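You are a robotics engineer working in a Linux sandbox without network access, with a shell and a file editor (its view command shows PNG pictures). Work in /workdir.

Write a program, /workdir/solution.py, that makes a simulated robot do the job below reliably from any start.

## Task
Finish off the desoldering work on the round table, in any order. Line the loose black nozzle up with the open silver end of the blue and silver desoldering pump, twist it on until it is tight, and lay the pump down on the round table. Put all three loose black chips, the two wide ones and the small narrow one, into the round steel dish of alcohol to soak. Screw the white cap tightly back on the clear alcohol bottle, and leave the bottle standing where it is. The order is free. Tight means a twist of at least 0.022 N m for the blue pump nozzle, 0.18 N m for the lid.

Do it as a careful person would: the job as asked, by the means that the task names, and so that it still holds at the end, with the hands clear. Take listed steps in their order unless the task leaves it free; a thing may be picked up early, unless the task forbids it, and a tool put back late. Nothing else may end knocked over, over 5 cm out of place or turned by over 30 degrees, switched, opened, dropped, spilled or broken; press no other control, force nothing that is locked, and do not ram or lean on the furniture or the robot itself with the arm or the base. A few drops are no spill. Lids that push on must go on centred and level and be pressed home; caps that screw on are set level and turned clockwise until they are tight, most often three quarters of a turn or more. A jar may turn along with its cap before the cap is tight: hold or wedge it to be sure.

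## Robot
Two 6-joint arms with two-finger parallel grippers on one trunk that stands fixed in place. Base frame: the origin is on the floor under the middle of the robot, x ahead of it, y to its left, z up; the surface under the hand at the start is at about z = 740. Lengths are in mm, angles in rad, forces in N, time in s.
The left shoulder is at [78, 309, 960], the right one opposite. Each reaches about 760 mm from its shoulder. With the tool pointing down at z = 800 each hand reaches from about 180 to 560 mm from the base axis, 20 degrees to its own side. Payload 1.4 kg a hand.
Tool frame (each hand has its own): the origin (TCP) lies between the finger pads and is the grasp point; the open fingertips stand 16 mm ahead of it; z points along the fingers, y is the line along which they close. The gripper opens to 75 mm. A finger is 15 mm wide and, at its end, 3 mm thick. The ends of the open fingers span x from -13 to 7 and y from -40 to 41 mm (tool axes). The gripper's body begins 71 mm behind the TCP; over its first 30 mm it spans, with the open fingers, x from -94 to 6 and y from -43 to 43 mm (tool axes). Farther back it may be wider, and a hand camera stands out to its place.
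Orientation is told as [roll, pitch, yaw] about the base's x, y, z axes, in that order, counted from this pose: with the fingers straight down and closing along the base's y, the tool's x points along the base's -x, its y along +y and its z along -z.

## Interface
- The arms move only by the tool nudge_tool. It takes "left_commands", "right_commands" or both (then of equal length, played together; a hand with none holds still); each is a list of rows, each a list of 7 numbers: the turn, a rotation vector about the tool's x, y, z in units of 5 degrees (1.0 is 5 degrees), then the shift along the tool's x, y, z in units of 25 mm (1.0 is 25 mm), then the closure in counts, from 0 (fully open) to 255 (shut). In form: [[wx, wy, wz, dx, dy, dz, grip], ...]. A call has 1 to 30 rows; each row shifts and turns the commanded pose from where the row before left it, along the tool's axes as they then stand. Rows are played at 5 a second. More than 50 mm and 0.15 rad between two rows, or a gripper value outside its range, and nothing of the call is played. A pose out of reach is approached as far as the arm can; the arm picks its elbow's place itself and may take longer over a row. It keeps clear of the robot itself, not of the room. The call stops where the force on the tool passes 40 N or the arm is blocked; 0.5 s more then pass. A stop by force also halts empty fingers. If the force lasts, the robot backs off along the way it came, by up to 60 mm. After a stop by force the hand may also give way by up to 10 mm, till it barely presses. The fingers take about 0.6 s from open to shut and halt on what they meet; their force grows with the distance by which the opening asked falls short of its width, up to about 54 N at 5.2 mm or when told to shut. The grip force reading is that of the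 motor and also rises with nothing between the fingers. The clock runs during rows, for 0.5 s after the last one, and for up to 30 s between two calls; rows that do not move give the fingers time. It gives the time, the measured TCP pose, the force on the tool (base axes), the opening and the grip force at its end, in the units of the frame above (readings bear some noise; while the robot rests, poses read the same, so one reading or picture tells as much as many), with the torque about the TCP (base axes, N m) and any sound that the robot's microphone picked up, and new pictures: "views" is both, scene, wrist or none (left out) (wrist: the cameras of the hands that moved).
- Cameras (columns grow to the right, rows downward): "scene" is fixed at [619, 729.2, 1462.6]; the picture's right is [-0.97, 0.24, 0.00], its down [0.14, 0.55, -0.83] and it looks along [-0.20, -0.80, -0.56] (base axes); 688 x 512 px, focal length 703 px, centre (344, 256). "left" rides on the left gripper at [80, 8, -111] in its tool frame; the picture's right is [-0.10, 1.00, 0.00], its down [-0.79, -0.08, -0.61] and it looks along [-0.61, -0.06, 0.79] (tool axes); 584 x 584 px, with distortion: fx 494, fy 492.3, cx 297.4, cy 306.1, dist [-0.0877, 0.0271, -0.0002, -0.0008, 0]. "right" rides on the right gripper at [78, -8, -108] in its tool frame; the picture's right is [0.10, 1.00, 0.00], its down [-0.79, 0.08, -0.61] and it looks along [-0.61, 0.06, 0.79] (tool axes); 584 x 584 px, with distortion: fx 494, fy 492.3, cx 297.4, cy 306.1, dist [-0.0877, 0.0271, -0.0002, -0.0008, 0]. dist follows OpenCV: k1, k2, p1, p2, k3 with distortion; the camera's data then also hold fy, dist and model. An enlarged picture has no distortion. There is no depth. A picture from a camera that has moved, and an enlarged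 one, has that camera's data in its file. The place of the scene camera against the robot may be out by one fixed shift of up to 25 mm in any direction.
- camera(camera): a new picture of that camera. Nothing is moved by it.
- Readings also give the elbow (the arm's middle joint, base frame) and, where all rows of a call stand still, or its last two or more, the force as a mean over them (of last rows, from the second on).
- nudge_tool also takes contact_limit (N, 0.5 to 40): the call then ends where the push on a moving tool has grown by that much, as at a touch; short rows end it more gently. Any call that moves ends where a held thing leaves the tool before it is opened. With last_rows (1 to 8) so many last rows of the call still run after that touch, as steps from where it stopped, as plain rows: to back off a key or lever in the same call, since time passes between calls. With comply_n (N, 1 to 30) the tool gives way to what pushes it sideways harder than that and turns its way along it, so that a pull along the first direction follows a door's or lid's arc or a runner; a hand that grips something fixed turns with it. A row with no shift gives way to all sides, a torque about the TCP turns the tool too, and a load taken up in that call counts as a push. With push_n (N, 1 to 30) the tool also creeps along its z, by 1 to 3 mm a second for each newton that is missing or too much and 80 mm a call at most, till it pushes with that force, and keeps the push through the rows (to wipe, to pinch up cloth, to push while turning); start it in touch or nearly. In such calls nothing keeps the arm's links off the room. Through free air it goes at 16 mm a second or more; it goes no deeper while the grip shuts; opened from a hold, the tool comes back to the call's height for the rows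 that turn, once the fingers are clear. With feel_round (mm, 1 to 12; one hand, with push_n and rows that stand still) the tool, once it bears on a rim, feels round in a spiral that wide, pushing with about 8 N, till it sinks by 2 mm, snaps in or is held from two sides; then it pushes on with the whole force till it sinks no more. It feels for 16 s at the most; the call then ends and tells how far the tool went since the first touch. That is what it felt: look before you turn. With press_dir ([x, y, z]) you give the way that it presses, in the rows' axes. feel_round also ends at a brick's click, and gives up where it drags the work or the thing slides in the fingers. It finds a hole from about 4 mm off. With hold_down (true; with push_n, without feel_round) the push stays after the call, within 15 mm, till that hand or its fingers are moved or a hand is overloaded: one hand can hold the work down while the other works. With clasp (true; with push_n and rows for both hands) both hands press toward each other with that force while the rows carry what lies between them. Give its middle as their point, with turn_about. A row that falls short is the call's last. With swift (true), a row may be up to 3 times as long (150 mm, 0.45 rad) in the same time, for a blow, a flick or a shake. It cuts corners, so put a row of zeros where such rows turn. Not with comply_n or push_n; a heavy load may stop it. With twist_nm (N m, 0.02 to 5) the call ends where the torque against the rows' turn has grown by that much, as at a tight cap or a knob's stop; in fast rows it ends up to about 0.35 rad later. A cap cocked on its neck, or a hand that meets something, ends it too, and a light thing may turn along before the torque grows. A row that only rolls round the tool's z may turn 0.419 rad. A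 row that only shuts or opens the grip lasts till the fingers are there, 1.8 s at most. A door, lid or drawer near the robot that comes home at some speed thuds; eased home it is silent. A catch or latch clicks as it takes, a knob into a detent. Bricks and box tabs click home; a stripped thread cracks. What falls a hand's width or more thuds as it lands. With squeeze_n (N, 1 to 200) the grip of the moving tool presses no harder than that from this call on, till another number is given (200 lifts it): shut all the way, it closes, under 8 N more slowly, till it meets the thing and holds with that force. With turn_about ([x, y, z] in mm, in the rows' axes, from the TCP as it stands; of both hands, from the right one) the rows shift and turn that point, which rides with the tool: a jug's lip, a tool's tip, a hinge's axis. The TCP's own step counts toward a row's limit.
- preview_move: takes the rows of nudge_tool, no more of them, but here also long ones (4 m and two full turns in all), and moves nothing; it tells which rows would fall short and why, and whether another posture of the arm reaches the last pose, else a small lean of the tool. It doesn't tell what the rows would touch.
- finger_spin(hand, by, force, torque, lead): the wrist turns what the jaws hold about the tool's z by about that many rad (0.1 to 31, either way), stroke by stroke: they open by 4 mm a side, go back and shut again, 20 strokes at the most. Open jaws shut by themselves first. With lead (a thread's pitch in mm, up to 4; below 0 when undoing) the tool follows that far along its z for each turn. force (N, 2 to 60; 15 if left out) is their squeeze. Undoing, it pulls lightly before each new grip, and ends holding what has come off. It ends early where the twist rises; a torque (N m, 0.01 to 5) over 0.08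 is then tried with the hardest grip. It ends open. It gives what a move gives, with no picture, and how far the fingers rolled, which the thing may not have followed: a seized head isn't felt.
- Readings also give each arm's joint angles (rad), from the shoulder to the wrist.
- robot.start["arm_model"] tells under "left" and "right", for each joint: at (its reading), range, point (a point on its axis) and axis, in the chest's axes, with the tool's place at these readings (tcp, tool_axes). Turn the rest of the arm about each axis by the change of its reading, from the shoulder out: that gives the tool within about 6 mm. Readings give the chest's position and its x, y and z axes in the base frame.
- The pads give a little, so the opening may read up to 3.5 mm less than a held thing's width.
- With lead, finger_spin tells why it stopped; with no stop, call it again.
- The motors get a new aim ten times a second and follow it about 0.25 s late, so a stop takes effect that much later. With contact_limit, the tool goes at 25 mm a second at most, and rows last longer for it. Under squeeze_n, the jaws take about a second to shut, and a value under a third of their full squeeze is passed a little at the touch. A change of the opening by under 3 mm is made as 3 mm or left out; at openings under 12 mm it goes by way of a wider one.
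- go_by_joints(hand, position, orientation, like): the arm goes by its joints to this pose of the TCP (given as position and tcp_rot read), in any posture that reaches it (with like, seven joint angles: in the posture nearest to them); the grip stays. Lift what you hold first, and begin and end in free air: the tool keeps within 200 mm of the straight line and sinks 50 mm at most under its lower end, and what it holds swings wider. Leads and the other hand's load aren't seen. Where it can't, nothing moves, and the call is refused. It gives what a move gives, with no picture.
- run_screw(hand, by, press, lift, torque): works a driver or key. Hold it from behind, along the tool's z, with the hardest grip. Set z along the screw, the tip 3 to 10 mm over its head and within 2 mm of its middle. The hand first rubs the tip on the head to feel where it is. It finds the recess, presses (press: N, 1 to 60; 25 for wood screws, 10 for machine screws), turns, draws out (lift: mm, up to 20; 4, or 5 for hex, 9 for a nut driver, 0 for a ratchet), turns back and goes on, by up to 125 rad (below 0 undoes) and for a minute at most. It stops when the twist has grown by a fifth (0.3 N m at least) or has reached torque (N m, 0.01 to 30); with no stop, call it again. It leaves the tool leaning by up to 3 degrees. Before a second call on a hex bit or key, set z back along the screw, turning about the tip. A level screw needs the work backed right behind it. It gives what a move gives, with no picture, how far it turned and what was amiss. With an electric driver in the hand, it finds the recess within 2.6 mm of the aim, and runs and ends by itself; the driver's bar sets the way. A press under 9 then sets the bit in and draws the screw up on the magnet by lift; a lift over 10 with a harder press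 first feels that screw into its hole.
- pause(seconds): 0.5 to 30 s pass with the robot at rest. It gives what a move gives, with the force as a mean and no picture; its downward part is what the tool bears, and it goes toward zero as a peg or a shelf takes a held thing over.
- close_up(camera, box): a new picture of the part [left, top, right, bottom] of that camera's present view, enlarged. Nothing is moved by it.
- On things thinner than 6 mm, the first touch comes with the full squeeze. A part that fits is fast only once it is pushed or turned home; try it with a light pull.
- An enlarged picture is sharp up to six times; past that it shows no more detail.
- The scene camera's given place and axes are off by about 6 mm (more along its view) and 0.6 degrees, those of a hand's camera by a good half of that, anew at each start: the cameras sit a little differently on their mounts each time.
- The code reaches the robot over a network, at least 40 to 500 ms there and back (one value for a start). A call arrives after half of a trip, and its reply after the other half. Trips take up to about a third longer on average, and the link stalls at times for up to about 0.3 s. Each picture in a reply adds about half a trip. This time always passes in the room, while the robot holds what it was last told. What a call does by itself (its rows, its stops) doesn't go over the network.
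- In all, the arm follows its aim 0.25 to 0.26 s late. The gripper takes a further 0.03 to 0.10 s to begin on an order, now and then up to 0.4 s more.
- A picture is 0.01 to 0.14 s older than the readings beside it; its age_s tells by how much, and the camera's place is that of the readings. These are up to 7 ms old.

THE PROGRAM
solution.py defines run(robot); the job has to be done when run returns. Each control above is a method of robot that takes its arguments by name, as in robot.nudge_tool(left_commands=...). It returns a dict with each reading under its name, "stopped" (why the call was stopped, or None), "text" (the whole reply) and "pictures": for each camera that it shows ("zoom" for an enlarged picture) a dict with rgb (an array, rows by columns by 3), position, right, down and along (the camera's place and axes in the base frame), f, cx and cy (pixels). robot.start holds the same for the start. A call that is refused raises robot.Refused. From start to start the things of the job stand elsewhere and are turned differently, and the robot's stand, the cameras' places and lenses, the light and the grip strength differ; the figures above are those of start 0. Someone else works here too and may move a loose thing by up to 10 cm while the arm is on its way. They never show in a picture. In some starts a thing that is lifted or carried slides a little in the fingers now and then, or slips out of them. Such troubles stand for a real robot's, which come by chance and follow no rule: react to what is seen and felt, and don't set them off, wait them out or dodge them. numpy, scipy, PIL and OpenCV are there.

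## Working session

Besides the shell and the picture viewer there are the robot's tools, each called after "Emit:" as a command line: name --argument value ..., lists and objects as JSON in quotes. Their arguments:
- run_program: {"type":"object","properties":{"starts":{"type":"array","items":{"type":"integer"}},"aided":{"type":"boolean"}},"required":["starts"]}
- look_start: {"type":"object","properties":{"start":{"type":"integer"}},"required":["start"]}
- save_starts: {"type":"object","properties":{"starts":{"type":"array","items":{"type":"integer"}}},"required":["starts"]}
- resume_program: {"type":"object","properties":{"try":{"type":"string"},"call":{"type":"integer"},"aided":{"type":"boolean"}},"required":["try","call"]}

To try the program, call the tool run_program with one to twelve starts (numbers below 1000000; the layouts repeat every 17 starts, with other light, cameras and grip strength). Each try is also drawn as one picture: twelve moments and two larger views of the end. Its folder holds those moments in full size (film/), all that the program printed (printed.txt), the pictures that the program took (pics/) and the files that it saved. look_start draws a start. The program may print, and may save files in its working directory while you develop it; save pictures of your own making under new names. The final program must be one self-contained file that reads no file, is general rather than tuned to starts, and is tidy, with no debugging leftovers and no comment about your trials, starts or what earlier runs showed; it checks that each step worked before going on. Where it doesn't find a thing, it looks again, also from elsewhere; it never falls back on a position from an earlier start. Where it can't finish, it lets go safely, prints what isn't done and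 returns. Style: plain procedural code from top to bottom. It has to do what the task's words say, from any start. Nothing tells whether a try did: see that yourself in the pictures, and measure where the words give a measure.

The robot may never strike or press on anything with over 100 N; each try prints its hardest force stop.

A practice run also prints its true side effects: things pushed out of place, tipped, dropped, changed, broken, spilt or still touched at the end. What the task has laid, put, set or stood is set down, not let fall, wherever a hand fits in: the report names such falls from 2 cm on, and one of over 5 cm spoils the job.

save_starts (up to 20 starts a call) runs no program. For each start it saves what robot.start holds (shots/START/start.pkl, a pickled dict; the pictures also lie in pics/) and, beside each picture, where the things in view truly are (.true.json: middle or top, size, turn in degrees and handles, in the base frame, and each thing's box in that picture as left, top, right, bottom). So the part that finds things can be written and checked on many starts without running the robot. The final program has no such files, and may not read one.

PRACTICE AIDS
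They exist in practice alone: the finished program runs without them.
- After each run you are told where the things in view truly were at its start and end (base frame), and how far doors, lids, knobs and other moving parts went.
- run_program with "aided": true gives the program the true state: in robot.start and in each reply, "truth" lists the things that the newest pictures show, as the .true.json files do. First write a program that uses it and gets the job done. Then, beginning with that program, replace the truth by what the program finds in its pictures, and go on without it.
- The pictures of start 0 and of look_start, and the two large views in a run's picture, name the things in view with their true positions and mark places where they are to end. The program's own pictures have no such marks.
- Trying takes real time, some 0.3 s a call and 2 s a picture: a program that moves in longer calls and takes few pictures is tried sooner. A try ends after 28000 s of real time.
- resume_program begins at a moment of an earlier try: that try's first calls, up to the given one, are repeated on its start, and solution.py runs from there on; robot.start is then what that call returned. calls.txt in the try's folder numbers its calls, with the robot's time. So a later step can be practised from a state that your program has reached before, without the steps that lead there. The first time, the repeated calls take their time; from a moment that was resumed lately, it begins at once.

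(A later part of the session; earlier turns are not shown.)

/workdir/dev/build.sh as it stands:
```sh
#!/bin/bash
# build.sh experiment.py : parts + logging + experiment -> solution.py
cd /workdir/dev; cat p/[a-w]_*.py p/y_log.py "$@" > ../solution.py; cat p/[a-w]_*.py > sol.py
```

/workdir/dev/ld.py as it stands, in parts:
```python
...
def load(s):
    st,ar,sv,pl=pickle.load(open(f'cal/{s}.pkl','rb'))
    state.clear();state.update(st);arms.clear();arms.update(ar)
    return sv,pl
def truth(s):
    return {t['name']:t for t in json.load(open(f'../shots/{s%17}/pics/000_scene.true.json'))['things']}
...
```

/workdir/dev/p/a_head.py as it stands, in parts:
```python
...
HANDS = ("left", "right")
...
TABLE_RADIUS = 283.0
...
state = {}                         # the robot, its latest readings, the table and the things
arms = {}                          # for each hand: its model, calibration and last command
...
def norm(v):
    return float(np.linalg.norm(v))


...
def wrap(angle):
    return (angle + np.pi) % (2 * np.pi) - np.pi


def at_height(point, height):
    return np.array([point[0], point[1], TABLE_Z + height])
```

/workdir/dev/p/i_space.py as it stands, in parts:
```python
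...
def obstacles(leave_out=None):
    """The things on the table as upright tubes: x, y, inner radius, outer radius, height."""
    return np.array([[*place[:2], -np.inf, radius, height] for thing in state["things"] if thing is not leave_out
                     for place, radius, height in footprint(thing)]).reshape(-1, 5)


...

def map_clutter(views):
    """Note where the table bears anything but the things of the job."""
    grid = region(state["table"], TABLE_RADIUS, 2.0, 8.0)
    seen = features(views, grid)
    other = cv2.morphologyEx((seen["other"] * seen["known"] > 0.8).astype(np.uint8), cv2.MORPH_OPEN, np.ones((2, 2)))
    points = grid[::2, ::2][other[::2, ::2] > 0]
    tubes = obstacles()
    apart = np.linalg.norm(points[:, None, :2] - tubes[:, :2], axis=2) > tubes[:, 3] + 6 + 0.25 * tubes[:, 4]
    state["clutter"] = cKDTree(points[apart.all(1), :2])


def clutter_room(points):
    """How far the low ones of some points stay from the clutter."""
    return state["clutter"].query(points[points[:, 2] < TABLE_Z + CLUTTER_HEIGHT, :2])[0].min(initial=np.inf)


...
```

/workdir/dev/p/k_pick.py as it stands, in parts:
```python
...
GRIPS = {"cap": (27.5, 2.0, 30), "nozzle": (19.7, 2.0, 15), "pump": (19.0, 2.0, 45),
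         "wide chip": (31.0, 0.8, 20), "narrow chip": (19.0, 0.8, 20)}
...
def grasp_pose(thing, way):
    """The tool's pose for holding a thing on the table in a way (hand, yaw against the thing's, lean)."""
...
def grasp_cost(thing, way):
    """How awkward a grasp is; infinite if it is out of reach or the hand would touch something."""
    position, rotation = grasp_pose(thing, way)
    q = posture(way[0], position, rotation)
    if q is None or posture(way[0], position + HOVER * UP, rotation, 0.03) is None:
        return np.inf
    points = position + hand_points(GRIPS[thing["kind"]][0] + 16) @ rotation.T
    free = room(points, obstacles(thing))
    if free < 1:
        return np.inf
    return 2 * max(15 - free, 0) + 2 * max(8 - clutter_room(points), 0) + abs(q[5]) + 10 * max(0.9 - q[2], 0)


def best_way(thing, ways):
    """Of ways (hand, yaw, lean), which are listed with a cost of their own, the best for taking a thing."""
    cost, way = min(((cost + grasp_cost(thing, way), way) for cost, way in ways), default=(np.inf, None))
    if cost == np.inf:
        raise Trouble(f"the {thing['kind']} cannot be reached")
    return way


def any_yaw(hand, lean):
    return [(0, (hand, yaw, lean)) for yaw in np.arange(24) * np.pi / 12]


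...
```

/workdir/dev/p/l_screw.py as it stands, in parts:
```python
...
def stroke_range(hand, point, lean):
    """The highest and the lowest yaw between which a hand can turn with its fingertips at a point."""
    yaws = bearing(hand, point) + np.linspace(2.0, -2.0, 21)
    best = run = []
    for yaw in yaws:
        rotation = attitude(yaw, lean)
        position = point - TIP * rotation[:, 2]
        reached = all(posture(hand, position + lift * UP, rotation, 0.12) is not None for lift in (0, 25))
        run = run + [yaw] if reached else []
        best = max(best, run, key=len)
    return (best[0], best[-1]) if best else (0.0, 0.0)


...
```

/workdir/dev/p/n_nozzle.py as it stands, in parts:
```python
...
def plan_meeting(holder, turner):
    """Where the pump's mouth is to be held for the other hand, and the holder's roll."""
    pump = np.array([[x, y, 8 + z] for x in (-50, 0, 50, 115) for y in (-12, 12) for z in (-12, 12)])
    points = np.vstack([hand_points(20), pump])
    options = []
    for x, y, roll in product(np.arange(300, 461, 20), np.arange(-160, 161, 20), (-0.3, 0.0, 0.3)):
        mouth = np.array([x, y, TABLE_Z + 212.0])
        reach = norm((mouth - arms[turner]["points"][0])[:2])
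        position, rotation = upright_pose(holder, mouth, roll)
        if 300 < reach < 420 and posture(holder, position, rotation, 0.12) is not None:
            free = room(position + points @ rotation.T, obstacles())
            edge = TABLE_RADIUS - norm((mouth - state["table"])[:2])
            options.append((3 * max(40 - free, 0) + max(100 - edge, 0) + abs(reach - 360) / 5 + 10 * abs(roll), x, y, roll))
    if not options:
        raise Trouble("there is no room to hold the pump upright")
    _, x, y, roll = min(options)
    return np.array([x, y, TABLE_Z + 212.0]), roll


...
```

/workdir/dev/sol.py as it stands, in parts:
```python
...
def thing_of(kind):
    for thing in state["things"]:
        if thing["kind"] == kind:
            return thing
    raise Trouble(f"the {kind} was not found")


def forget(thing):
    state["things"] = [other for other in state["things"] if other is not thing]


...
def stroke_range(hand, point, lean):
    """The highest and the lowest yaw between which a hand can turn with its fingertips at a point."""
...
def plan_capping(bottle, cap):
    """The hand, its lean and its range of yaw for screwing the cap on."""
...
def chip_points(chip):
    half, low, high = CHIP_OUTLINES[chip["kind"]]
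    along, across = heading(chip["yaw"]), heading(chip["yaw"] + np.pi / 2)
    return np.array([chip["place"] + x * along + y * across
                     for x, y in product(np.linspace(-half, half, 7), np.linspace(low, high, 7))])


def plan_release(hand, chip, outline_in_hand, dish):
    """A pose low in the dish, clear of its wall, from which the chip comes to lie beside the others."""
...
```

View /workdir/dev/v.png

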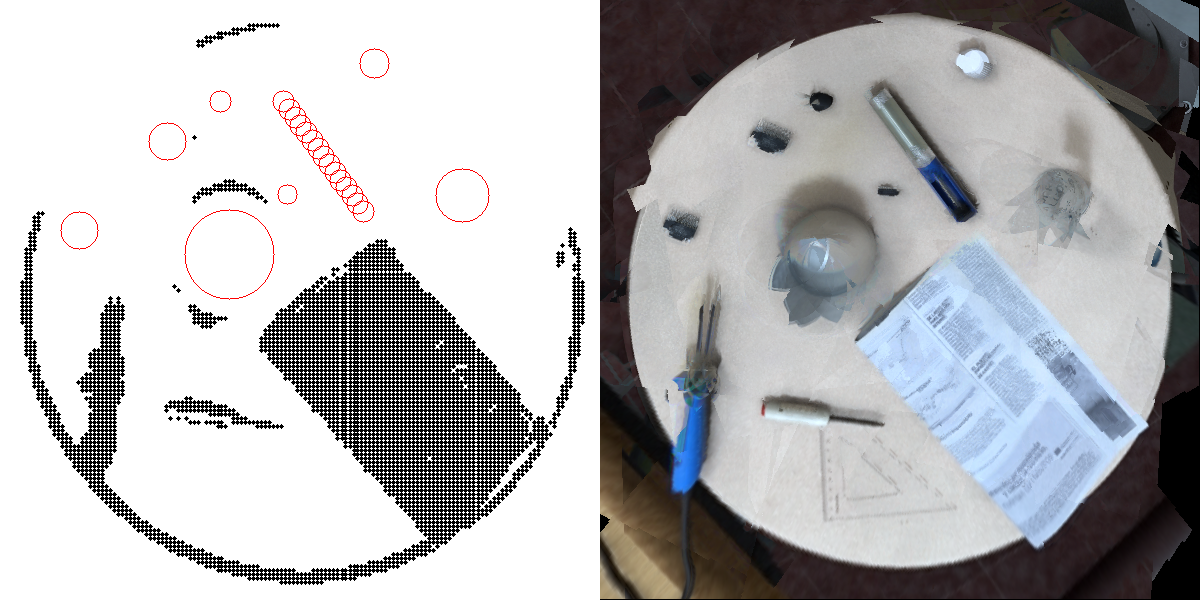

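```bash
cd /workdir/dev; python - <<'EOF'
def sub(f,a,b):
    s=open(f).read(); assert a in s,(f,a); open(f,'w').write(s.replace(a,b))
sub('p/i_space.py','''    tubes = obstacles()
    apart = np.linalg.norm(points[:, None, :2] - tubes[:, :2], axis=2) > tubes[:, 3] + 6 + 0.25 * tubes[:, 4]
    state["clutter"] = cKDTree(points[apart.all(1), :2])''','''    tubes = obstacles()
    apart = np.linalg.norm(points[:, None, :2] - tubes[:, :2], axis=2) > tubes[:, 3] + np.clip(0.7 * tubes[:, 4], 12, 35)
    state["clutter"] = cKDTree(points[apart.all(1) & (edge_room(points) > 18), :2])''')
sub('p/i_space.py','''def map_clutter''','''def edge_room(points):
    return TABLE_RADIUS - np.linalg.norm((points - state["table"])[..., :2], axis=-1)


def map_clutter''')
sub('p/k_pick.py','''clutter_room(points),
                   TABLE_RADIUS - 15 - np.linalg.norm(points[:, :2] - state["table"][:2], axis=1).max())''','''clutter_room(points), edge_room(points).min() - 15)''')
sub('p/n_nozzle.py','''            edge = TABLE_RADIUS - norm((mouth - state["table"])[:2])
            options.append((3 * max(40 - free, 0) + max(100 - edge, 0) + abs''','''            options.append((3 * max(40 - free, 0) + max(100 - edge_room(mouth), 0) + abs''')
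EOF
./build.sh; cat > t29.py <<'EOF'
from ld import *
load(5)
for h in HANDS: arms[h]['limits'][2,0]=.42; arms[h]['held']=None
names={'dish':['wash dish'],'bottle':['alcohol bottle'],'cap':['lid'],'pump':['blue desoldering pump'],'nozzle':['blue pump nozzle'],'wide chip':['salvaged KVM3618T driver chip','salvaged KVM3618 driver chip'],'narrow chip':['logic chip']}
state['clutter']=cKDTree([[0,0]])
for s in range(17):
    T=truth(s)
    for c in ('left','right'):
        for t in json.load(open(f'../shots/{s}/pics/000_{c}.true.json'))['things']: T.setdefault(t['name'],t)
    state['table']=at_height(T['round table'].get('top') or T['round table']['centre'],0)
    state['things']=[dict(kind=k,place=at_height(T[n]['centre'],0),yaw=np.radians(T[n]['yaw']+(88 if k=='pump' else 0))) for k in names for n in names[k] if n in T]
    out=[s,len(state['things'])]; t0=time.time()
    try:
        h,lean,f,l=plan_capping(thing_of('bottle'),thing_of('cap')); out+=[h[0],lean,round(f-l,1)]
        ways = [(20 * abs(skew), (hand, np.pi + skew, 0.0)) for hand in HANDS for skew in (0, -0.12, 0.12, -0.24, 0.24)]
        w=best_way(thing_of('pump'),ways); out+=['pump',w[0][0],round(w[1]-np.pi,2)]
        w=best_way(thing_of('nozzle'),any_yaw('right',.19)); out+=['noz',round(grasp_cost(thing_of('nozzle'),w),1)]
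        m,r=plan_meeting('left','right'); f,l=stroke_range('right',m,.19); out+=[m[:2],r,round(f-l,1)]
    except Trouble as e: out.append(e)
    dish=thing_of('dish'); state['soaking']=np.zeros((0,2))
    for chip in [t for t in state['things'] if 'chip' in t['kind']]:
        ways = [(15 * abs(lean - 0.25) + 30 * abs(skew), (hand, yaw + skew, lean))
            for hand, yaw, lean, skew in product(HANDS, (-np.pi / 2, np.pi / 2), (0.0, 0.25, 0.4, 0.55), (0, -0.25, 0.25))
            if norm((dish["place"] - arms[hand]["points"][0])[:2]) < 490 + 170 * (lean + 0.15)]
        try:
            w=best_way(chip,ways); chip['way']=w; chip['width']=GRIPS[chip['kind']][0]; P,R=grasp_pose(chip,w)
            o=(chip_points(chip)-P)@R; c=grasp_cost(chip,w); forget(chip); P,R=plan_release(w[0],chip,o,dish); pts=P+o@R.T
            ov=np.mean(cKDTree(state['soaking']).query((pts-dish['place'])[:,:2])[0]<4)
            state['soaking']=np.vstack([state['soaking'],(pts-dish['place'])[:,:2]])
            out+=[f"|{w[0][0]} sk{wrap(2*w[1]+np.pi)/2:.2f} l{w[2]} c{c:.0f} h{pts[:,2].min()-740:.0f} ov{ov:.1f}"]
        except Trouble as e: out.append(f'|{e} {norm((chip["place"]-arms["right"]["points"][0])[:2]):.0f}')
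    print(*out,f'{time.time()-t0:.0f}s')
EOF
python t29.py
```

```text
0 8 l 0.19 3.6 pump l 0.0 noz 0.0 [ 380. -100.] -0.3 2.4 |r sk0.00 l0.25 c1 h11 ov0.0 |r sk0.00 l0.25 c0 h16 ov0.2 |r sk0.00 l0.55 c17 h11 ov0.4 11s
1 8 l 0.19 3.6 pump l 0.0 noz 0.0 [ 420. -120.] 0.3 2.0 |r sk0.00 l0.55 c17 h16 ov0.0 |r sk0.00 l0.25 c0 h16 ov0.2 |r sk0.00 l0.25 c0 h16 ov0.8 11s
2 8 l 0.19 3.6 pump l 0.0 noz 0.1 [ 400. -160.] -0.3 2.8 |r sk0.00 l0.25 c0 h11 ov0.0 |r sk0.00 l0.25 c1 h11 ov0.4 |r sk0.00 l0.0 c3 h16 ov0.6 11s
3 8 l 0.19 3.6 pump l 0.0 noz 0.1 [ 380. -100.] 0.3 2.4 |l sk0.00 l0.25 c1 h11 ov0.0 |r sk0.00 l0.25 c0 h11 ov0.3 |r sk0.00 l0.25 c1 h16 ov0.2 9s
4 8 l 0.19 3.6 pump l 0.0 noz 0.0 [400. -80.] 0.3 2.0 |r sk0.25 l0.55 c4 h16 ov0.0 |r sk0.00 l0.25 c1 h11 ov0.2 |r sk0.00 l0.0 c2 h16 ov0.3 10s
5 8 l 0.19 3.6 pump l -0.24 noz 0.1 [ 380. -100.] 0.3 2.4 |r sk0.00 l0.25 c0 h11 ov0.0 |r sk0.00 l0.25 c3 h11 ov0.1 |r sk0.00 l0.25 c0 h16 ov0.3 10s
6 8 l 0.19 3.6 pump l 0.0 noz 0.1 [ 380. -100.] 0.3 2.4 |r sk0.00 l0.25 c0 h11 ov0.0 |r sk0.00 l0.25 c1 h16 ov0.2 |r sk0.00 l0.25 c0 h16 ov0.6 9s
7 8 l 0.19 3.2 pump l 0.0 noz 0.2 [ 420. -120.] 0.3 2.0 |r sk-0.25 l0.55 c4 h16 ov0.0 |r sk0.00 l0.25 c1 h11 ov0.2 |r sk0.00 l0.25 c1 h11 ov0.2 9s
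8 8 l 0.3 2.4 pump l 0.0 noz 0.1 [ 440. -160.] 0.0 2.0 |r sk0.00 l0.25 c0 h16 ov0.0 |r sk0.00 l0.25 c3 h16 ov0.7 |r sk0.00 l0.55 c5 h16 ov0.6 5s
9 8 l 0.19 3.6 pump l 0.0 noz 0.1 [ 380. -100.] 0.3 2.4 |l sk0.00 l0.55 c1 h16 ov0.0 |r sk0.00 l0.25 c0 h16 ov0.2 |r sk0.25 l0.0 c9 h16 ov0.8 6s
10 8 l 0.19 3.6 pump l 0.0 noz 0.0 [ 420. -120.] 0.3 2.0 |r sk0.00 l0.4 c0 h11 ov0.0 |r sk0.00 l0.25 c2 h16 ov0.4 |l sk0.25 l0.55 c28 h11 ov0.5 5s
11 8 l 0.19 3.6 pump l 0.0 noz 1.0 [ 420. -120.] 0.3 2.0 |r sk0.00 l0.25 c5 h11 ov0.0 |r sk0.00 l0.25 c2 h16 ov0.2 |r sk0.00 l0.25 c17 h16 ov0.6 9s
12 8 l 0.19 3.6 pump l 0.0 noz 0.0 [400. -80.] 0.3 2.0 |r sk0.00 l0.25 c15 h11 ov0.0 |r sk0.00 l0.25 c0 h16 ov0.2 |r sk0.00 l0.25 c1 h16 ov0.3 9s
13 8 l 0.19 3.6 pump l 0.0 noz 0.1 [400. -80.] 0.3 2.0 |l sk0.00 l0.55 c1 h16 ov0.0 |r sk-0.25 l0.4 c8 h16 ov0.5 |r sk0.00 l0.55 c16 h11 ov0.9 5s
14 8 l 0.19 3.6 pump l 0.0 noz 0.1 [ 400. -160.] -0.3 2.8 |r sk0.00 l0.25 c0 h11 ov0.0 |r sk0.00 l0.25 c0 h11 ov0.4 |r sk0.00 l0.25 c2 h16 ov0.3 9s
15 8 l 0.19 3.6 pump l 0.0 noz 0.1 [ 440. -160.] 0.0 2.0 |r sk0.00 l0.4 c0 h11 ov0.0 |r sk0.00 l0.25 c1 h16 ov0.7 |r sk0.00 l0.55 c7 h6 ov1.0 5s
16 8 l 0.19 3.6 pump l 0.0 noz 0.1 [ 440. -160.] 0.0 2.0 |r sk0.25 l0.55 c18 h16 ov0.0 |r sk0.00 l0.25 c1 h11 ov0.4 |r sk0.00 l0.55 c6 h11 ov0.5 9s
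```

```bash
cd /workdir/dev; sed -i 's/position + lift \* UP, rotation, 0.12) is not None for lift in (0, 25))/position + lift * UP, rotation) is not None for lift in (0, 25))/' p/l_screw.py; ./build.sh
```

```text
(no output)
```

Emit:
run_program --starts '[17,18,22,25]' --aided true

```text
start 17: the program ran to its end; ended at 502 s after 352 calls; force stops 1, the hardest at 40 N; side effects: none; picture: runs/018_start17/film.png
truly, at the start (base frame, mm): alcohol bottle middle [421.0, 126.0, 806.0], turned 173.0 degrees; salvaged KVM3618T driver chip middle [370.0, -169.0, 742.0], turned -114.0 degrees; wash dish middle [484.0, -107.0, 763.0], turned 86.0 degrees; salvaged KVM3618 driver chip middle [461.0, -257.0, 742.0], turned -111.0 degrees; logic chip middle [423.0, -49.0, 743.0], turned 88.0 degrees; blue desoldering pump middle [384.0, -14.0, 750.0], turned -52.0 degrees; round table top [530.0, -35.0, 740.0], turned -45.0 degrees; blue pump nozzle middle [332.0, -120.0, 753.0], turned -45.0 degrees; blue pump release button middle [395.0, -6.0, 761.0], slid to -0.0 (shut 0.0, open 2.0); lid middle [290.0, 35.0, 748.0], turned -45.0 degrees; blue pump plunger middle [434.0, 24.0, 753.0], slid to -0.0 (shut 0.0, open 26.0); blue soldering iron middle [624.0, -232.0, 755.0], turned -97.0 degrees; white pocket screwdriver middle [650.0, -110.0, 746.0], turned 174.0 degrees
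truly, at the end (base frame, mm): alcohol bottle middle [405.0, 128.0, 806.0], turned 167.0 degrees; wash dish middle [484.0, -107.0, 763.0], turned 85.0 degrees; blue desoldering pump middle [357.0, 10.0, 750.0], turned -49.0 degrees; round table top [530.0, -35.0, 740.0], turned -45.0 degrees; lid middle [405.0, 128.0, 869.0], turned -176.0 degrees; blue pump nozzle middle [289.0, -48.0, 750.0], turned 131.0 degrees
truly, parts that move: blue pump release button slides from 0 (shut) to 2 (open) mm: -0 at the start, -0 to -0 on the way, -0 at the end; blue pump plunger slides from 0 (shut) to 26 (open) mm: -0 at the start, -0 to -0 on the way, -0 at the end; green pump plunger slides from 0 (shut) to 26 (open) mm: -0 at the start, -0 to -0 on the way, -0 at the end
Could not screw the nozzle on the pump: the fingers missed the nozzle on the pump.
Not done: screw the nozzle on the pump.

start 18: the program ran to its end; ended at 537 s after 395 calls; force stops 0; side effects: none; picture: runs/018_start18/film.png
truly, at the start (base frame, mm): alcohol bottle middle [423.0, 144.0, 806.0], turned -93.0 degrees; salvaged KVM3618T driver chip middle [436.0, -72.0, 742.0], turned 137.0 degrees; wash dish middle [523.0, -94.0, 763.0], turned 147.0 degrees; salvaged KVM3618 driver chip middle [546.0, -265.0, 742.0], turned 69.0 degrees; logic chip middle [513.0, -216.0, 743.0], turned -60.0 degrees; blue desoldering pump middle [419.0, 21.0, 750.0], turned -52.0 degrees; round table top [566.0, 0.0, 740.0], turned -45.0 degrees; lid middle [325.0, 71.0, 748.0], turned -45.0 degrees; blue pump nozzle middle [368.0, -85.0, 753.0], turned -45.0 degrees; blue pump release button middle [430.0, 30.0, 761.0], slid to -0.0 (shut 0.0, open 2.0); blue pump plunger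 middle [469.0, 60.0, 753.0], slid to -0.0 (shut 0.0, open 26.0); newspaper middle [657.0, 100.0, 744.0], its own corners [[498.0, 76.0, 740.0], [524.0, 46.0, 740.0], [722.0, 227.0, 740.0], [697.0, 256.0, 740.0]], 57% lying open
truly, at the end (base frame, mm): alcohol bottle middle [423.0, 144.0, 806.0], turned -93.0 degrees; wash dish middle [523.0, -94.0, 763.0], turned 147.0 degrees; salvaged KVM3618 driver chip middle [523.0, -74.0, 749.0], turned -169.0 degrees; blue desoldering pump middle [412.0, 35.0, 750.0], turned -54.0 degrees; round table top [566.0, 0.0, 740.0], turned -45.0 degrees; lid middle [355.0, 69.0, 748.0], turned -45.0 degrees
truly, parts that move: blue pump release button slides from 0 (shut) to 2 (open) mm: -0 at the start, -0 to -0 on the way, -0 at the end; blue pump plunger slides from 0 (shut) to 26 (open) mm: -0 at the start, -0 to -0 on the way, -0 at the end; green pump plunger slides from 0 (shut) to 26 (open) mm: -0 at the start, -0 to -0 on the way, -0 at the end; green pump release button slides from 0 (shut) to 2 (open) mm: -0 at the start, -0 to -0 on the way, -0 at the end
Could not screw the cap on the bottle: the cap does not sink onto the bottle's neck.
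Not done: screw the cap on the bottle.

start 22: the program ran to its end; ended at 573 s after 389 calls; force stops 0; side effects: wash dish was pushed out of place; picture: runs/018_start22/film.png
truly, at the start (base frame, mm): alcohol bottle middle [449.0, 230.0, 806.0], turned -18.0 degrees; salvaged KVM3618T driver chip middle [506.0, -222.0, 742.0], turned -103.0 degrees; wash dish middle [437.0, -18.0, 763.0], turned -132.0 degrees; salvaged KVM3618 driver chip middle [470.0, -181.0, 742.0], turned 121.0 degrees; logic chip middle [476.0, -128.0, 743.0], turned 124.0 degrees; blue desoldering pump middle [384.0, 56.0, 750.0], turned -52.0 degrees; round table top [530.0, 36.0, 740.0], turned -45.0 degrees; blue pump nozzle middle [332.0, -49.0, 753.0], turned -45.0 degrees; blue pump release button middle [395.0, 65.0, 761.0], slid to -0.0 (shut 0.0, open 2.0); lid middle [290.0, 106.0, 748.0], turned -45.0 degrees; blue pump plunger middle [434.0, 95.0, 753.0], slid to -0.0 (shut 0.0, open 26.0); blue soldering iron middle [624.0, -161.0, 755.0], turned -97.0 degrees; white pocket screwdriver middle [650.0, -39.0, 746.0], turned 174.0 degrees
truly, at the end (base frame, mm): alcohol bottle middle [449.0, 230.0, 806.0], turned -18.0 degrees; wash dish middle [420.0, -77.0, 763.0], turned -120.0 degrees; blue desoldering pump middle [387.0, 54.0, 750.0], turned -54.0 degrees; round table top [530.0, 36.0, 740.0], turned -45.0 degrees; lid middle [320.0, 106.0, 748.0], turned -45.0 degrees; blue pump plunger middle [438.0, 91.0, 753.0], slid to -0.0 (shut 0.0, open 26.0); blue pump release button middle [400.0, 61.0, 760.0], slid to -0.0 (shut 0.0, open 2.0)
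truly, parts that move: blue pump release button slides from 0 (shut) to 2 (open) mm: -0 at the start, -0 to -0 on the way, -0 at the end; blue pump plunger slides from 0 (shut) to 26 (open) mm: -0 at the start, -0 to -0 on the way, -0 at the end; green pump plunger slides from 0 (shut) to 26 (open) mm: -0 at the start, -0 to -0 on the way, -0 at the end; green pump release button slides from 0 (shut) to 2 (open) mm: -0 at the start, -0 to -0 on the way, -0 at the end
Could not screw the cap on the bottle: the cap does not sink onto the bottle's neck.
Not done: screw the cap on the bottle.

start 25: the program ran to its end; ended at 510 s after 293 calls; force stops 1, the hardest at 40 N; side effects: alcohol bottle tipped; alcohol bottle was pushed out of place; picture: runs/018_start25/film.png
truly, at the start (base frame, mm): alcohol bottle middle [512.0, 118.0, 806.0], turned 123.0 degrees; salvaged KVM3618T driver chip middle [529.0, -233.0, 742.0], turned -76.0 degrees; wash dish middle [587.0, -134.0, 763.0], turned -45.0 degrees; salvaged KVM3618 driver chip middle [582.0, -293.0, 742.0], turned 19.0 degrees; logic chip middle [499.0, -122.0, 743.0], turned -137.0 degrees; blue desoldering pump middle [454.0, -14.0, 750.0], turned -52.0 degrees; round table top [601.0, -35.0, 740.0], turned -45.0 degrees; blue pump nozzle middle [403.0, -120.0, 753.0], turned -45.0 degrees; lid middle [361.0, 35.0, 748.0], turned -45.0 degrees; blue pump release button middle [466.0, -5.0, 761.0], slid to -0.0 (shut 0.0, open 2.0); blue pump plunger middle [505.0, 25.0, 753.0], slid to -0.0 (shut 0.0, open 26.0)
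truly, at the end (base frame, mm): wash dish middle [587.0, -134.0, 763.0], turned -45.0 degrees; salvaged KVM3618 driver chip middle [601.0, -140.0, 749.0], turned 61.0 degrees; blue desoldering pump middle [471.0, -44.0, 750.0], turned -53.0 degrees; round table top [601.0, -35.0, 740.0], turned -45.0 degrees; blue pump nozzle middle [400.0, -99.0, 750.0], turned -52.0 degrees
truly, parts that move: blue pump release button slides from 0 (shut) to 2 (open) mm: -0 at the start, -0 to -0 on the way, -0 at the end; blue pump plunger slides from 0 (shut) to 26 (open) mm: -0 at the start, -0 to -0 on the way, -0 at the end; green pump plunger slides from 0 (shut) to 26 (open) mm: -0 at the start, -0 to -0 on the way, -0 at the end
Could not screw the cap on the bottle: the bottle is not where it was.
Could not screw the nozzle on the pump: the pump slipped out of the left hand.
Not done: screw the cap on the bottle.
Not done: screw the nozzle on the pump.
```

```bash
cd /workdir; cut -c1-260 runs/018_start17/trace.txt | tail -n +9
```

```text
[27 43.0] stroke_range left [435.5,115.9,867.0] 0.19 -> [1.54, -2.26] 
[27 43.0] plan_capping -> [left, 0.19, 1.54, -2.26] 
[27 43.0] best_way (cap, [302.4,28.0,740.0], 0.0, 0.85) ... -> [left, 5.5, 0.19] 
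[32 65.6] find -> (cap, [302.3,28.0,740.0], 0.0, 0.8) 
[33 65.6] fit_round -> [[302.6,27.9,740.0], [-0.0,0.0,1.0], 0.88] ('far', 13.6, 15.5) d=[0.32,-0.1,-0.0]
[33 65.6] sight left (cap, [302.6,27.9,740.0], 0.0, 0.8) -> True 
[37 69.5] find -> (cap, [302.2,28.0,740.0], 0.0, 0.69) 
[38 69.5] fit_round -> [[302.5,28.0,740.0], [0.0,-0.0,1.0], 0.88] ('far', 13.6, 15.5) d=[0.3,-0.09,-0.0]
[38 69.5] sight left (cap, [302.5,28.0,740.0], 0.0, 0.69) -> True 
[41 74.2] pick_up (cap, [302.5,28.0,740.0], 0.0, 0.69) ... -> left w=26.5 foot=[2.8,-0.8,18.4]
[46 84.9] find -> (bottle, [435.1,116.0,740.0], 0.0, 0.53) 
[47 84.9] fit_round -> [[435.4,116.0,740.0], [-0.0,-0.0,1.0], 0.58] ('near', 26.25, 66) d=[0.32,0.05,-0.0]
[48 84.9] fit_round -> [[1.6,-0.2,19.6], [-0.18,0.02,-0.98], 0.96] ('far', 13.6, 15.5) d=[-1.2,0.6,1.2]
[48 84.9] fit_round -> [[1.6,-0.2,19.7], [-0.18,0.02,-0.98], 0.96] ('far', 13.6, 15.5) d=[1.8,0.6,1.2]
[48 84.9] fit_round -> [[4.5,-0.7,15.7], [-0.04,0.02,-1.0], 0.5] ('far', 13.6, 15.5) d=[-1.2,0.1,-2.7]
[57 95.9] pressed [436.8 113.8 890.7] F [4.0, -2.9, 7.7] [0.04, 0.01, 0.07] w 26.5
[61 99.0] find -> (bottle, [435.1,115.8,740.0], 0.0, 0.52) 
[62 99.0] fit_round -> [[435.5,116.1,740.0], [-0.0,-0.0,1.0], 0.53] ('near', 26.25, 66) d=[0.4,0.25,-0.0]
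[63 99.0] fit_round -> [[1.6,-0.2,19.6], [-0.18,0.02,-0.98], 0.94] ('far', 13.6, 15.5) d=[0.2,-0.0,1.4]
[63 99.0] fit_round -> [[-1.7,-0.0,18.3], [-0.18,0.02,-0.98], 0.48] ('far', 13.6, 15.5) d=[-0.12,0.11,0.0]
[63 99.0] fit_round -> [[1.6,-0.2,19.7], [-0.18,0.02,-0.98], 0.94] ('far', 13.6, 15.5) d=[-2.8,-0.0,1.4]
[69 106.8] pressed [436.7 113.6 891.2] F [6.0, -2.5, 7.4] [0.07, 0.03, 0.06] w 26.5
[73 109.9] find -> (bottle, [435.2,115.8,740.0], 0.0, 0.52) 
[74 109.9] fit_round -> [[435.6,115.9,740.0], [-0.0,-0.0,1.0], 0.59] ('near', 26.25, 66) d=[0.41,0.07,-0.0]
[75 109.9] fit_round -> [[1.5,-0.2,19.7], [-0.17,0.02,-0.98], 0.96] ('far', 13.6, 15.5) d=[0.13,-0.01,0.98]
[75 109.9] fit_round -> [[-1.3,0.0,18.7], [-0.2,0.05,-0.98], 0.44] ('far', 13.6, 15.5) d=[0.31,0.15,-0.01]
[75 109.9] fit_round -> [[1.6,-0.1,19.7], [-0.17,0.02,-0.98], 0.94] ('far', 13.6, 15.5) d=[-2.9,-0.0,1.0]
[81 117.7] pressed [437.6 114.2 890.8] F [4.4, -2.8, 7.0] [0.09, 0.03, 0.02] w 26.5
[85 120.7] find -> (bottle, [435.2,115.8,740.0], 0.0, 0.51) 
[86 120.7] fit_round -> [[435.7,115.9,740.0], [-0.0,0.0,1.0], 0.59] ('near', 26.25, 66) d=[0.47,0.1,-0.0]
[87 120.7] fit_round -> [[1.5,-0.2,19.7], [-0.17,0.02,-0.98], 0.96] ('far', 13.6, 15.5) d=[0.2,-0.0,1.4]
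[87 120.7] fit_round -> [[-1.0,-0.0,18.3], [-0.22,0.05,-0.97], 0.48] ('far', 13.6, 15.5) d=[0.67,0.1,-0.01]
[87 120.7] fit_round -> [[1.6,-0.1,19.6], [-0.17,0.01,-0.98], 0.94] ('far', 13.6, 15.5) d=[-2.7,0.0,1.3]
[98 132.6] pressed [437.4 111.7 891.3] F [6.6, -2.4, 6.2] [0.06, 0.01, 0.05] w 26.5
[102 135.7] find -> (bottle, [435.2,115.8,740.0], 0.0, 0.51) 
[103 135.7] fit_round -> [[435.6,115.9,740.0], [-0.0,0.0,1.0], 0.56] ('near', 26.25, 66) d=[0.44,0.1,-0.0]
[104 135.7] fit_round -> [[1.6,-0.2,19.6], [-0.17,0.02,-0.98], 0.92] ('far', 13.6, 15.5) d=[0.19,-0.01,0.81]
[104 135.7] fit_round -> [[-0.1,-0.2,18.8], [-0.19,0.02,-0.98], 0.5] ('far', 13.6, 15.5) d=[1.5,-0.0,-0.0]
[104 135.7] fit_round -> [[1.6,-0.1,19.6], [-0.17,0.02,-0.98], 0.96] ('far', 13.6, 15.5) d=[-2.8,0.0,0.8]
[109 142.7] pressed [434.9 113.4 891.4] F [5.5, -2.2, 6.4] [0.02, -0.05, 0.07] w 26.5
[113 145.7] find -> (bottle, [435.2,115.8,740.0], 0.0, 0.52) 
[114 145.7] fit_round -> [[435.6,116.1,740.0], [-0.0,-0.0,1.0], 0.56] ('near', 26.25, 66) d=[0.45,0.34,-0.0]
[115 145.7] fit_round -> [[1.5,-0.1,19.7], [-0.17,0.02,-0.98], 0.94] ('far', 13.6, 15.5) d=[0.05,-0.0,0.77]
[115 145.7] fit_round -> [[-0.4,-0.1,18.9], [-0.19,0.05,-0.98], 0.52] ('far', 13.6, 15.5) d=[1.1,0.1,-0.0]
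[115 145.7] fit_round -> [[1.6,-0.1,19.7], [-0.18,0.02,-0.98], 0.96] ('far', 13.6, 15.5) d=[-2.9,-0.0,0.7]
[126 157.8] pressed [435.1 115.  881.9] F [4.5, -3.5, 6.4] [0.17, -0.03, 0.06] w 26.5
[126 157.8] seat_cap -> None [435.1,116.9,862.3]
[128 165.3] twist -> False {'push': 10, 'twist_nm': 0.21} F=[0.9, 0.2, 11.2] Mz=0.11 foot=[433.4,113.7,860.5] yaw=-0.25 [('l bottle', [419.0, 125.0, 807.0], 173.0, 0), ('lid', [419.0, 125.0, 870.0], -14.0, 1)]
[129 173.3] twist -> False {'push': 30, 'twist_nm': 0.21} F=[-4.1, 2.1, 31.1] Mz=0.03 foot=[430.5,111.0,853.3] yaw=-1.93 [('l bottle', [421.0, 124.0, 807.0], 168.0, 1), ('lid', [421.0, 124.0, 869.0], -110.0, 2)]
[130 174.2] STOP stopped in row 1 (left hand): the force on the tool passed its limit at 40 N (the readings
[132 182.5] twist -> False {} F=[-2.4, 0.7, -0.2] Mz=-0.07 foot=[442.3,116.2,851.5] yaw=1.52 [('l bottle', [421.0, 124.0, 806.0], 168.0, 0), ('lid', [421.0, 124.0, 869.0], -111.0, 0)]
[133 182.5] find -> (bottle, [435.2,113.8,740.0], 0.0, 0.45) 
[134 182.5] fit_round -> [[435.1,115.2,740.0], [0.0,-0.01,1.0], 0.67] ('near', 26.25, 66) d=[-0.1,1.3,-0.0]
[142 196.6] STOP stopped in row 22 (left hand): the torque grew by the amount asked; the commanded pose is 
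[142 196.6] twist -> True {'push': 30, 'twist_nm': 0.21} F=[0.7, 0.5, 6.4] Mz=0.0 foot=[427.1,116.5,862.9] yaw=0.43 [('l bottle', [408.0, 128.0, 807.0], 167.0, 3), ('lid', [411.0, 128.0, 869.0], -176.0, 3)]
[150 206.7] best_way (wide chip, [380.8,-178.6,740.0], 4.27, 0.82) ... -> [right, 1.57, 0.25] 
[154 211.8] sight right (wide chip, [381.2,-178.7,740.0], 4.27, 0.82) -> True 
[158 215.3] sight right (wide chip, [381.2,-178.7,740.0], 4.27, 0.82) -> False 
[165 225.8] find -> (wide chip, [380.6,-178.7,740.0], 4.27, 0.9) 
[165 225.8] seek right (wide chip, [380.6,-178.7,740.0], 4.27, 0.9) -> None 
[165 225.8] best_way (wide chip, [380.6,-178.7,740.0], 4.27, 0.9) ... -> [right, 1.57, 0.25] 
[169 232.6] sight right (wide chip, [381.2,-178.7,740.0], 4.27, 0.83) -> True 
[174 237.0] sight right (wide chip, [382.4,-179.7,740.0], 4.27, 0.52) -> True 
[177 242.2] pick_up (wide chip, [382.4,-179.7,740.0], 4.27, 0.52) ... -> right w=30.2 foot=[3.2,-0.9,17.2]
[177 242.2] plan_release -> [[489.2,-108.8,770.1], M] 
[180 250.7] find -> (dish, [493.4,-117.2,740.0], 0.0, 0.64) 
[180 250.7] sight right (dish, [493.4,-117.2,740.0], 0.0, 0.64) -> True 
[195 268.9] best_way (wide chip, [469.8,-267.5,740.0], 4.33, 0.8) ... -> [right, 1.57, 0.25] 
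[199 274.0] sight right (wide chip, [470.3,-267.2,740.0], 4.33, 0.74) -> True 
[203 277.5] sight right (wide chip, [471.3,-267.8,740.0], 4.33, 0.53) -> True 
[207 283.2] pick_up (wide chip, [471.3,-267.8,740.0], 4.33, 0.53) ... -> right w=30.2 foot=[2.8,-1.1,17.2]
[207 283.2] plan_release -> [[492.1,-127.0,775.0], M] 
[210 293.2] find -> (dish, [493.5,-117.8,740.0], 0.0, 0.6) 
[210 293.2] sight right (dish, [493.5,-117.8,740.0], 0.0, 0.6) -> True 
[223 306.6] best_way (narrow chip, [433.2,-59.1,740.0], 1.53, 0.92) ... -> [right, -1.57, 0.55] 
[229 315.1] sight right (narrow chip, [434.6,-58.8,740.0], 1.53, 0.9) -> True 
[233 318.7] sight right (narrow chip, [435.9,-59.0,740.0], 1.53, 0.88) -> True 
[238 325.6] pick_up (narrow chip, [435.9,-59.0,740.0], 1.53, 0.88) ... -> right w=18.6 foot=[5.1,-1.3,17.3]
[238 325.6] plan_release -> [[507.1,-117.2,768.1], M] 
[242 332.6] find -> (dish, [493.0,-116.6,740.0], 0.0, 0.72) 
[242 332.6] sight right (dish, [493.0,-116.6,740.0], 0.0, 0.72) -> True 
[259 352.9] best_way (pump, [396.0,-22.7,740.0], 0.63, 0.72) ... -> [left, 3.14, 0.0] 
[259 352.9] best_way (nozzle, [341.2,-126.7,740.0], -0.2, 0.93) ... -> [right, 0.79, 0.19] 
[264 357.9] fit_round -> [[340.0,-129.1,740.0], [-0.01,-0.01,1.0], 0.59] ('near', 9.84, 0) d=[0.89,0.4,0.0]
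[264 357.9] sight right (nozzle, [340.0,-129.1,740.0], -0.4, 0.79) -> True 
[269 361.8] fit_round -> [[339.1,-129.0,740.0], [0.0,0.01,1.0], 0.55] ('near', 9.84, 0) d=[1.3,0.5,0.0]
[269 361.8] sight right (nozzle, [339.1,-129.0,740.0], -0.6, 0.81) -> True 
[277 371.4] pick_up (nozzle, [339.1,-129.0,740.0], -0.6, 0.81) ... -> right w=19.5 foot=[0.3,1.6,18.6]
[279 375.0] best_way (pump, [396.0,-22.7,740.0], 0.63, 0.72) ... -> [left, 3.14, 0.0] 
[283 384.2] sight left (pump, [392.3,-24.9,740.0], 0.63, 0.44) -> True 
[292 392.4] sight left (pump, [392.6,-26.3,740.0], 0.71, 0.39) -> True 
[297 398.4] pick_up (pump, [392.6,-26.3,740.0], 0.71, 0.39) ... -> left w=18.1 foot=[28.0,0.3,18.1]
[297 398.4] plan_meeting left right -> [[380.0,-120.0,952.0], 0.0] 
[304 413.6] stroke_range right [380.0,-120.0,952.0] 0.19 -> [1.91, -0.89] 
[315 431.5] fit_round -> [[377.3,-116.8,946.3], [-0.03,0.01,1.0], 0.86] ('whole', 9.25, 0) d=[-0.38,0.29,0.29]
[320 435.2] fit_round -> [[-2.6,0.2,21.6], [-0.17,0.01,-0.98], 0.75] ('near', 9.84, 0) d=[-2.9,-1.4,3.0]
[320 435.2] fit_round -> [[-1.6,0.2,20.3], [-0.22,0.0,-0.98], 0.74] ('near', 9.84, 0) d=[1.1,-1.4,1.7]
[320 435.2] fit_round -> [[3.9,1.3,19.4], [-0.31,-0.01,-0.95], 0.62] ('near', 9.84, 0) d=[0.57,-0.31,0.8]
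[321 435.2] fit_round -> [[377.2,-117.2,946.3], [-0.03,-0.01,1.0], 0.81] ('whole', 9.25, 0) d=[-0.12,-0.37,0.03]
[326 444.7] twist -> False {'twist_nm': 0.05} F=[1.9, 2.6, 1.7] Mz=0.09 foot=[378.9,-118.5,941.8] yaw=0.43 [('ing pump', [370.0, -109.0, 866.0], 67.0, 1), ('p nozzle', [368.0, -109.0, 957.0], -34.0, 1)]
[327 446.3] start_thread -> None 
[328 449.8] twist -> False {'twist_nm': 0.05} F=[-4.1, -3.2, -3.1] Mz=0.09 foot=[378.5,-119.1,946.4] yaw=-0.88 [('ing pump', [370.0, -110.0, 871.0], 67.0, 2), ('p nozzle', [367.0, -109.0, 961.0], -109.0, 2)]
[330 457.2] twist -> False {} F=[1.4, -0.6, 0.2] Mz=-0.06 foot=[377.9,-120.2,949.1] yaw=1.90 [('ing pump', [370.0, -110.0, 871.0], 67.0, 2), ('p nozzle', [367.0, -109.0, 961.0], -109.0, 2)]
[332 457.2] fit_round -> [[377.0,-118.2,948.4], [-0.03,0.01,1.0], 0.89] ('near', 9.84, 0) d=[0.5,-0.7,1.2]
[349 492.9] set_down left -> (pump, [362.6,3.7,740.0], 0.71, 0.39) 
```

```bash
cd /workdir; python - <<'EOF'
import pickle,numpy as np
st,LOG,Z=pickle.load(open('runs/018_start17/log.pkl','rb'))
print(LOG[128][2]['text'][:1500])
for i in list(range(52,60))+list(range(124,146)):
    n,a,r,p=LOG[i]
    if n=='nudge_tool':
        c=np.array(a['left_commands']); print(i,len(c),np.round(c[:,3:6].sum(0)*25,1),c[-1,6],{k:v for k,v in a.items() if k in('push_n','twist_nm')},r['left_position'],r['left_force'],r['left_grip_width'],(r['stopped'] or '')[:200])
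EOF
grep -E "twist|STOP|SOUND|pressed|RAISED|seat_cap|plan_capping" runs/018_start25/trace.txt | cut -c1-230 | head -24
```

```text
time_s: 173.3
left_position: [422.3, 127.1, 870.6]
left_tcp_rot: [-0.012, -0.218, -1.969]
left_force: [-4.1, 2.1, 31.1]
left_moment: [-0.24, 0.74, 0.03]
left_grip_width: 26.5
left_grip_force: 53.8
left_joint angles: [0.463, 0.562, 0.0, 1.517, 1.061, 1.353, -1.508]
left_elbow: [204.0, 227.9, 1183.0]
right_position: [234.7, -390.9, 1011.4]
right_tcp_rot: [0.023, 0.024, -0.527]
right_force: [-0.9, 0.4, -0.4]
right_moment: [-0.01, -0.01, 0.04]
right_grip_width: 75.0
right_grip_force: 0.1
right_joint angles: [-0.504, -0.093, 0.0, 1.794, 1.463, 1.548, 0.023]
right_elbow: [56.0, -297.9, 1223.1]
left joints allow a turn about the tool's z of: [0.349, -3.665]
chest position: [-0.5, -0.1, 960.0]
chest axes: [[1.0, 0.0, 0.0005], [0.0, 1.0, 0.0001], [-0.0005, -0.0001, 1.0]]
52 1 [ 0.3 -1.2 -2.6] 255.0 {} [421.5, 129.2, 893.2] [1.7, -0.5, 1.0] 26.5 
53 1 [-0.5  0.5 -2.3] 255.0 {} [420.8, 129.5, 893.3] [-0.7, 0.3, -1.3] 26.5 
54 1 [-0.3 -0.2 -2.3] 255.0 {} [420.6, 129.6, 894.7] [-1.9, -0.2, -2.1] 26.5 
55 1 [ 0.1 -0.6 -1. ] 255.0 {} [421.7, 129.3, 895.7] [-0.6, 0.4, -0.6] 26.5 
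56 12 [0. 0. 0.] 255.0 {'push_n': 6} [422.5, 129.0, 889.9] [4.0, -2.9, 7.7] 26.5 
57 2 [ -5.5   2.4 -28.6] 255.0 {} [419.6, 130.5, 902.9] [-1.0, -0.1, -3.2] 26.5 
58 2 [-0.2  1.3 -0.2] 255.0 {} [419.1, 130.5, 905.9] [-6.5, 2.3, -2.3] 26.5 
59 1 [ 1.8 -0.9  9.1] 255.0 {} [421.6, 129.3, 902.9] [0.1, -1.1, 2.1] 26.5 
124 1 [ 0.2  0.7 -0.1] 255.0 {} [422.7, 128.4, 895.4] [2.3, -1.7, -0.1] 26.5 
125 12 [0. 0. 0.] 255.0 {'push_n': 6} [420.5, 129.2, 881.2] [4.5, -3.5, 6.4] 26.5 
126 1 [0 0 0] 255 {} [420.4, 129.0, 881.2] [3.6, -1.8, 5.9] 26.3 
127 28 [-4.6  1.8  1. ] 255.0 {'twist_nm': 0.21, 'push_n': 10} [421.7, 130.9, 878.8] [0.9, 0.2, 11.2] 26.3 
128 28 [-5.3  5.3  1.3] 255.0 {'twist_nm': 0.21, 'push_n': 30} [422.3, 127.1, 870.6] [-4.1, 2.1, 31.1] 26.5 
129 1 [0 0 0] 92 {} [425.0, 129.6, 852.0] [-2.8, 0.3, 0.8] 44.1 stopped in row 1 (left hand): the force on the tool passed its limit at 40 N (the readings are from after the stop); the commanded pose is now the measured one
130 30 [ 10.6  -2.4 -14.7] 92.0 {} [425.0, 128.8, 870.4] [-5.1, 1.7, -0.2] 47.7 
131 5 [ 1.2 -0.6 -0.2] 92.0 {} [427.4, 128.6, 870.2] [-2.4, 0.7, -0.2] 47.7 
134 1 [-1.2  8.2 -9.9] 92.0 {} [417.4, 130.4, 872.6] [0.6, 0.2, -2.0] 47.7 
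135 1 [ 0.3 -1.6 -8.7] 92.0 {} [420.1, 128.4, 879.5] [0.4, -1.4, -2.0] 47.7 
136 1 [-0.1 -0.1 -1.3] 92.0 {} [420.9, 128.0, 882.7] [1.3, -0.7, -0.9] 47.7 
137 1 [0.2 0.2 1.9] 92.0 {} [420.6, 127.9, 882.6] [-0.3, -0.4, -1.6] 47.7 
138 1 [ 0.1 -0.1  1.8] 92.0 {} [421.0, 128.1, 882.5] [1.4, -1.0, 0.5] 47.7 
139 1 [0.3 0.3 1.7] 92.0 {} [420.6, 128.2, 882.6] [-0.7, 0.8, -0.2] 47.7 
140 1 [0 0 0] 255 {} [420.7, 128.4, 882.9] [-0.3, -0.3, -0.3] 26.3 
141 28 [-4.3 -3.6 16. ] 255.0 {'twist_nm': 0.21, 'push_n': 30} [413.0, 132.9, 881.3] [0.7, 0.5, 6.4] 26.5 stopped in row 22 (left hand): the torque grew by the amount asked; the commanded pose is now the measured one
142 1 [0 0 0] 92 {} [420.4, 129.6, 880.9] [-0.5, 1.6, 1.5] 47.5 
143 3 [-10.8  -5.3 -38.8] 92.0 {} [426.8, 126.9, 906.1] [0.4, 0.5, -2.5] 47.5 
[27 49.3] plan_capping -> [left, 0.19, 1.03, -1.77] 
[55 104.5] pressed [512.9 119.8 880.9] F [5.4, -1.8, 5.4] [0.06, 0.01, 0.0] w 26.4
[55 104.5] seat_cap -> None [514.4,122.0,862.5]
[57 112.4] twist -> False {'push': 10, 'twist_nm': 0.21} F=[-2.5, 1.1, 11.2] Mz=0.11 foot=[513.6,119.9,859.8] yaw=-0.75 [('l bottle', [510.0, 118.0, 807.0], 122.0, 0), ('lid', [510.0, 119.0, 870.0], -42.0, 1)]
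[58 117.6] twist -> False {'push': 30, 'twist_nm': 0.21} F=[-7.2, 2.2, 28.4] Mz=0.07 foot=[513.4,118.1,853.7] yaw=-1.75 [('l bottle', [511.0, 118.0, 806.0], 120.0, 0), ('lid', [511.0, 117.0, 870.0], -99.0, 1)]
[59 118.8] STOP stopped in row 1 (left hand): the force on the tool passed its limit at 40 N (the readings
[60 125.4] twist -> False {} F=[-1.3, 0.6, -0.4] Mz=-0.07 foot=[521.8,117.9,858.2] yaw=1.01 [('l bottle', [509.0, 118.0, 806.0], 118.0, 0), ('lid', [509.0, 118.0, 870.0], -101.0, 0)]
[68 140.2] twist -> False {'push': 30, 'twist_nm': 0.21} F=[-3.3, 0.6, 28.4] Mz=0.09 foot=[520.2,117.1,857.6] yaw=-0.69 [('l bottle', [514.0, 118.0, 807.0], 110.0, 2), ('lid', [516.0, 116.0, 869.0], 161.0, 2)]
[69 145.3] twist -> False {'push': 30, 'twist_nm': 0.21} F=[-8.2, 1.0, 28.4] Mz=0.17 foot=[524.5,105.3,850.6] yaw=-1.76 [('l bottle', [529.0, 112.0, 808.0], 50.0, 10), ('lid', [523.0, 103.0, 870.0], 101.0, 10)]
[71 153.2] SOUND heard: thud
[71 153.2] twist -> False {} F=[-2.9, 0.7, 1.1] Mz=-0.05 foot=[504.9,142.4,770.4] yaw=0.99 [('l bottle', [572.0, 242.0, 765.0], -37.0, 91), ('lid', [608.0, 292.0, 764.0], 153.0, 91)]
[77 162.8] SOUND heard: thud
[246 409.0] twist -> False {'twist_nm': 0.05} F=[-1.4, -0.4, -1.2] Mz=0.05 foot=[418.5,-99.6,945.5] yaw=-0.18 [('ing pump', [415.0, -104.0, 870.0], 40.0, 3), ('p nozzle', [411.0, -101.0, 960.0], -68.0, 3)]
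[248 411.9] twist -> False {'twist_nm': 0.05} F=[3.8, 1.7, 1.5] Mz=0.03 foot=[418.1,-98.2,952.7] yaw=-0.28 [('ing pump', [417.0, -105.0, 877.0], 40.0, 5), ('p nozzle', [411.0, -101.0, 967.0], -75.0, 5)]
[250 417.7] twist -> False {} F=[2.4, 0.9, 0.4] Mz=-0.08 foot=[422.0,-98.5,950.6] yaw=1.30 [('ing pump', [416.0, -105.0, 875.0], 40.0, 4), ('p nozzle', [411.0, -101.0, 965.0], -75.0, 4)]
[258 433.2] twist -> False {'twist_nm': 0.05} F=[-2.4, -2.3, -1.9] Mz=0.03 foot=[420.0,-99.0,950.6] yaw=-0.28 [('ing pump', [416.0, -104.0, 873.0], 40.0, 4), ('p nozzle', [411.0, -101.0, 963.0], -166.0, 4)]
[260 438.7] twist -> False {} F=[5.1, 3.2, 2.5] Mz=-0.06 foot=[420.6,-97.5,949.4] yaw=1.30 [('ing pump', [416.0, -104.0, 873.0], 40.0, 4), ('p nozzle', [411.0, -101.0, 963.0], -166.0, 4)]
[269 455.3] twist -> False {'twist_nm': 0.05} F=[-6.1, -5.1, -4.1] Mz=0.08 foot=[418.4,-98.3,948.8] yaw=-0.28 [('ing pump', [416.0, -104.0, 871.0], 40.0, 3), ('p nozzle', [411.0, -101.0, 961.0], 103.0, 3)]
[271 461.6] twist -> False {} F=[1.0, 0.9, -0.7] Mz=-0.04 foot=[419.3,-99.3,947.1] yaw=1.30 [('ing pump', [416.0, -104.0, 871.0], 40.0, 3), ('p nozzle', [411.0, -101.0, 961.0], 103.0, 3)]
[281 479.2] STOP stopped in row 16 (right hand): the torque grew by the amount asked; the commanded pose is
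[281 479.2] twist -> True {'twist_nm': 0.05} F=[0.2, 0.0, 1.2] Mz=0.0 foot=[417.4,-99.9,946.8] yaw=-0.23 [('ing pump', [415.0, -104.0, 871.0], 40.0, 3), ('p nozzle', [411.0, -101.0, 961.0], 18.0, 3)]
[287 497.4] STOP stopped in row 12 (left hand): the held thing left the tool; the commanded pose is now the
[287 497.4] SOUND heard: thud
[287 497.4] set_down RAISED Trouble('the pump slipped out of the left hand')Traceback (most recent call last):
  File "<stdin>", line 7, in <module>
KeyError: 'left_commands'
```

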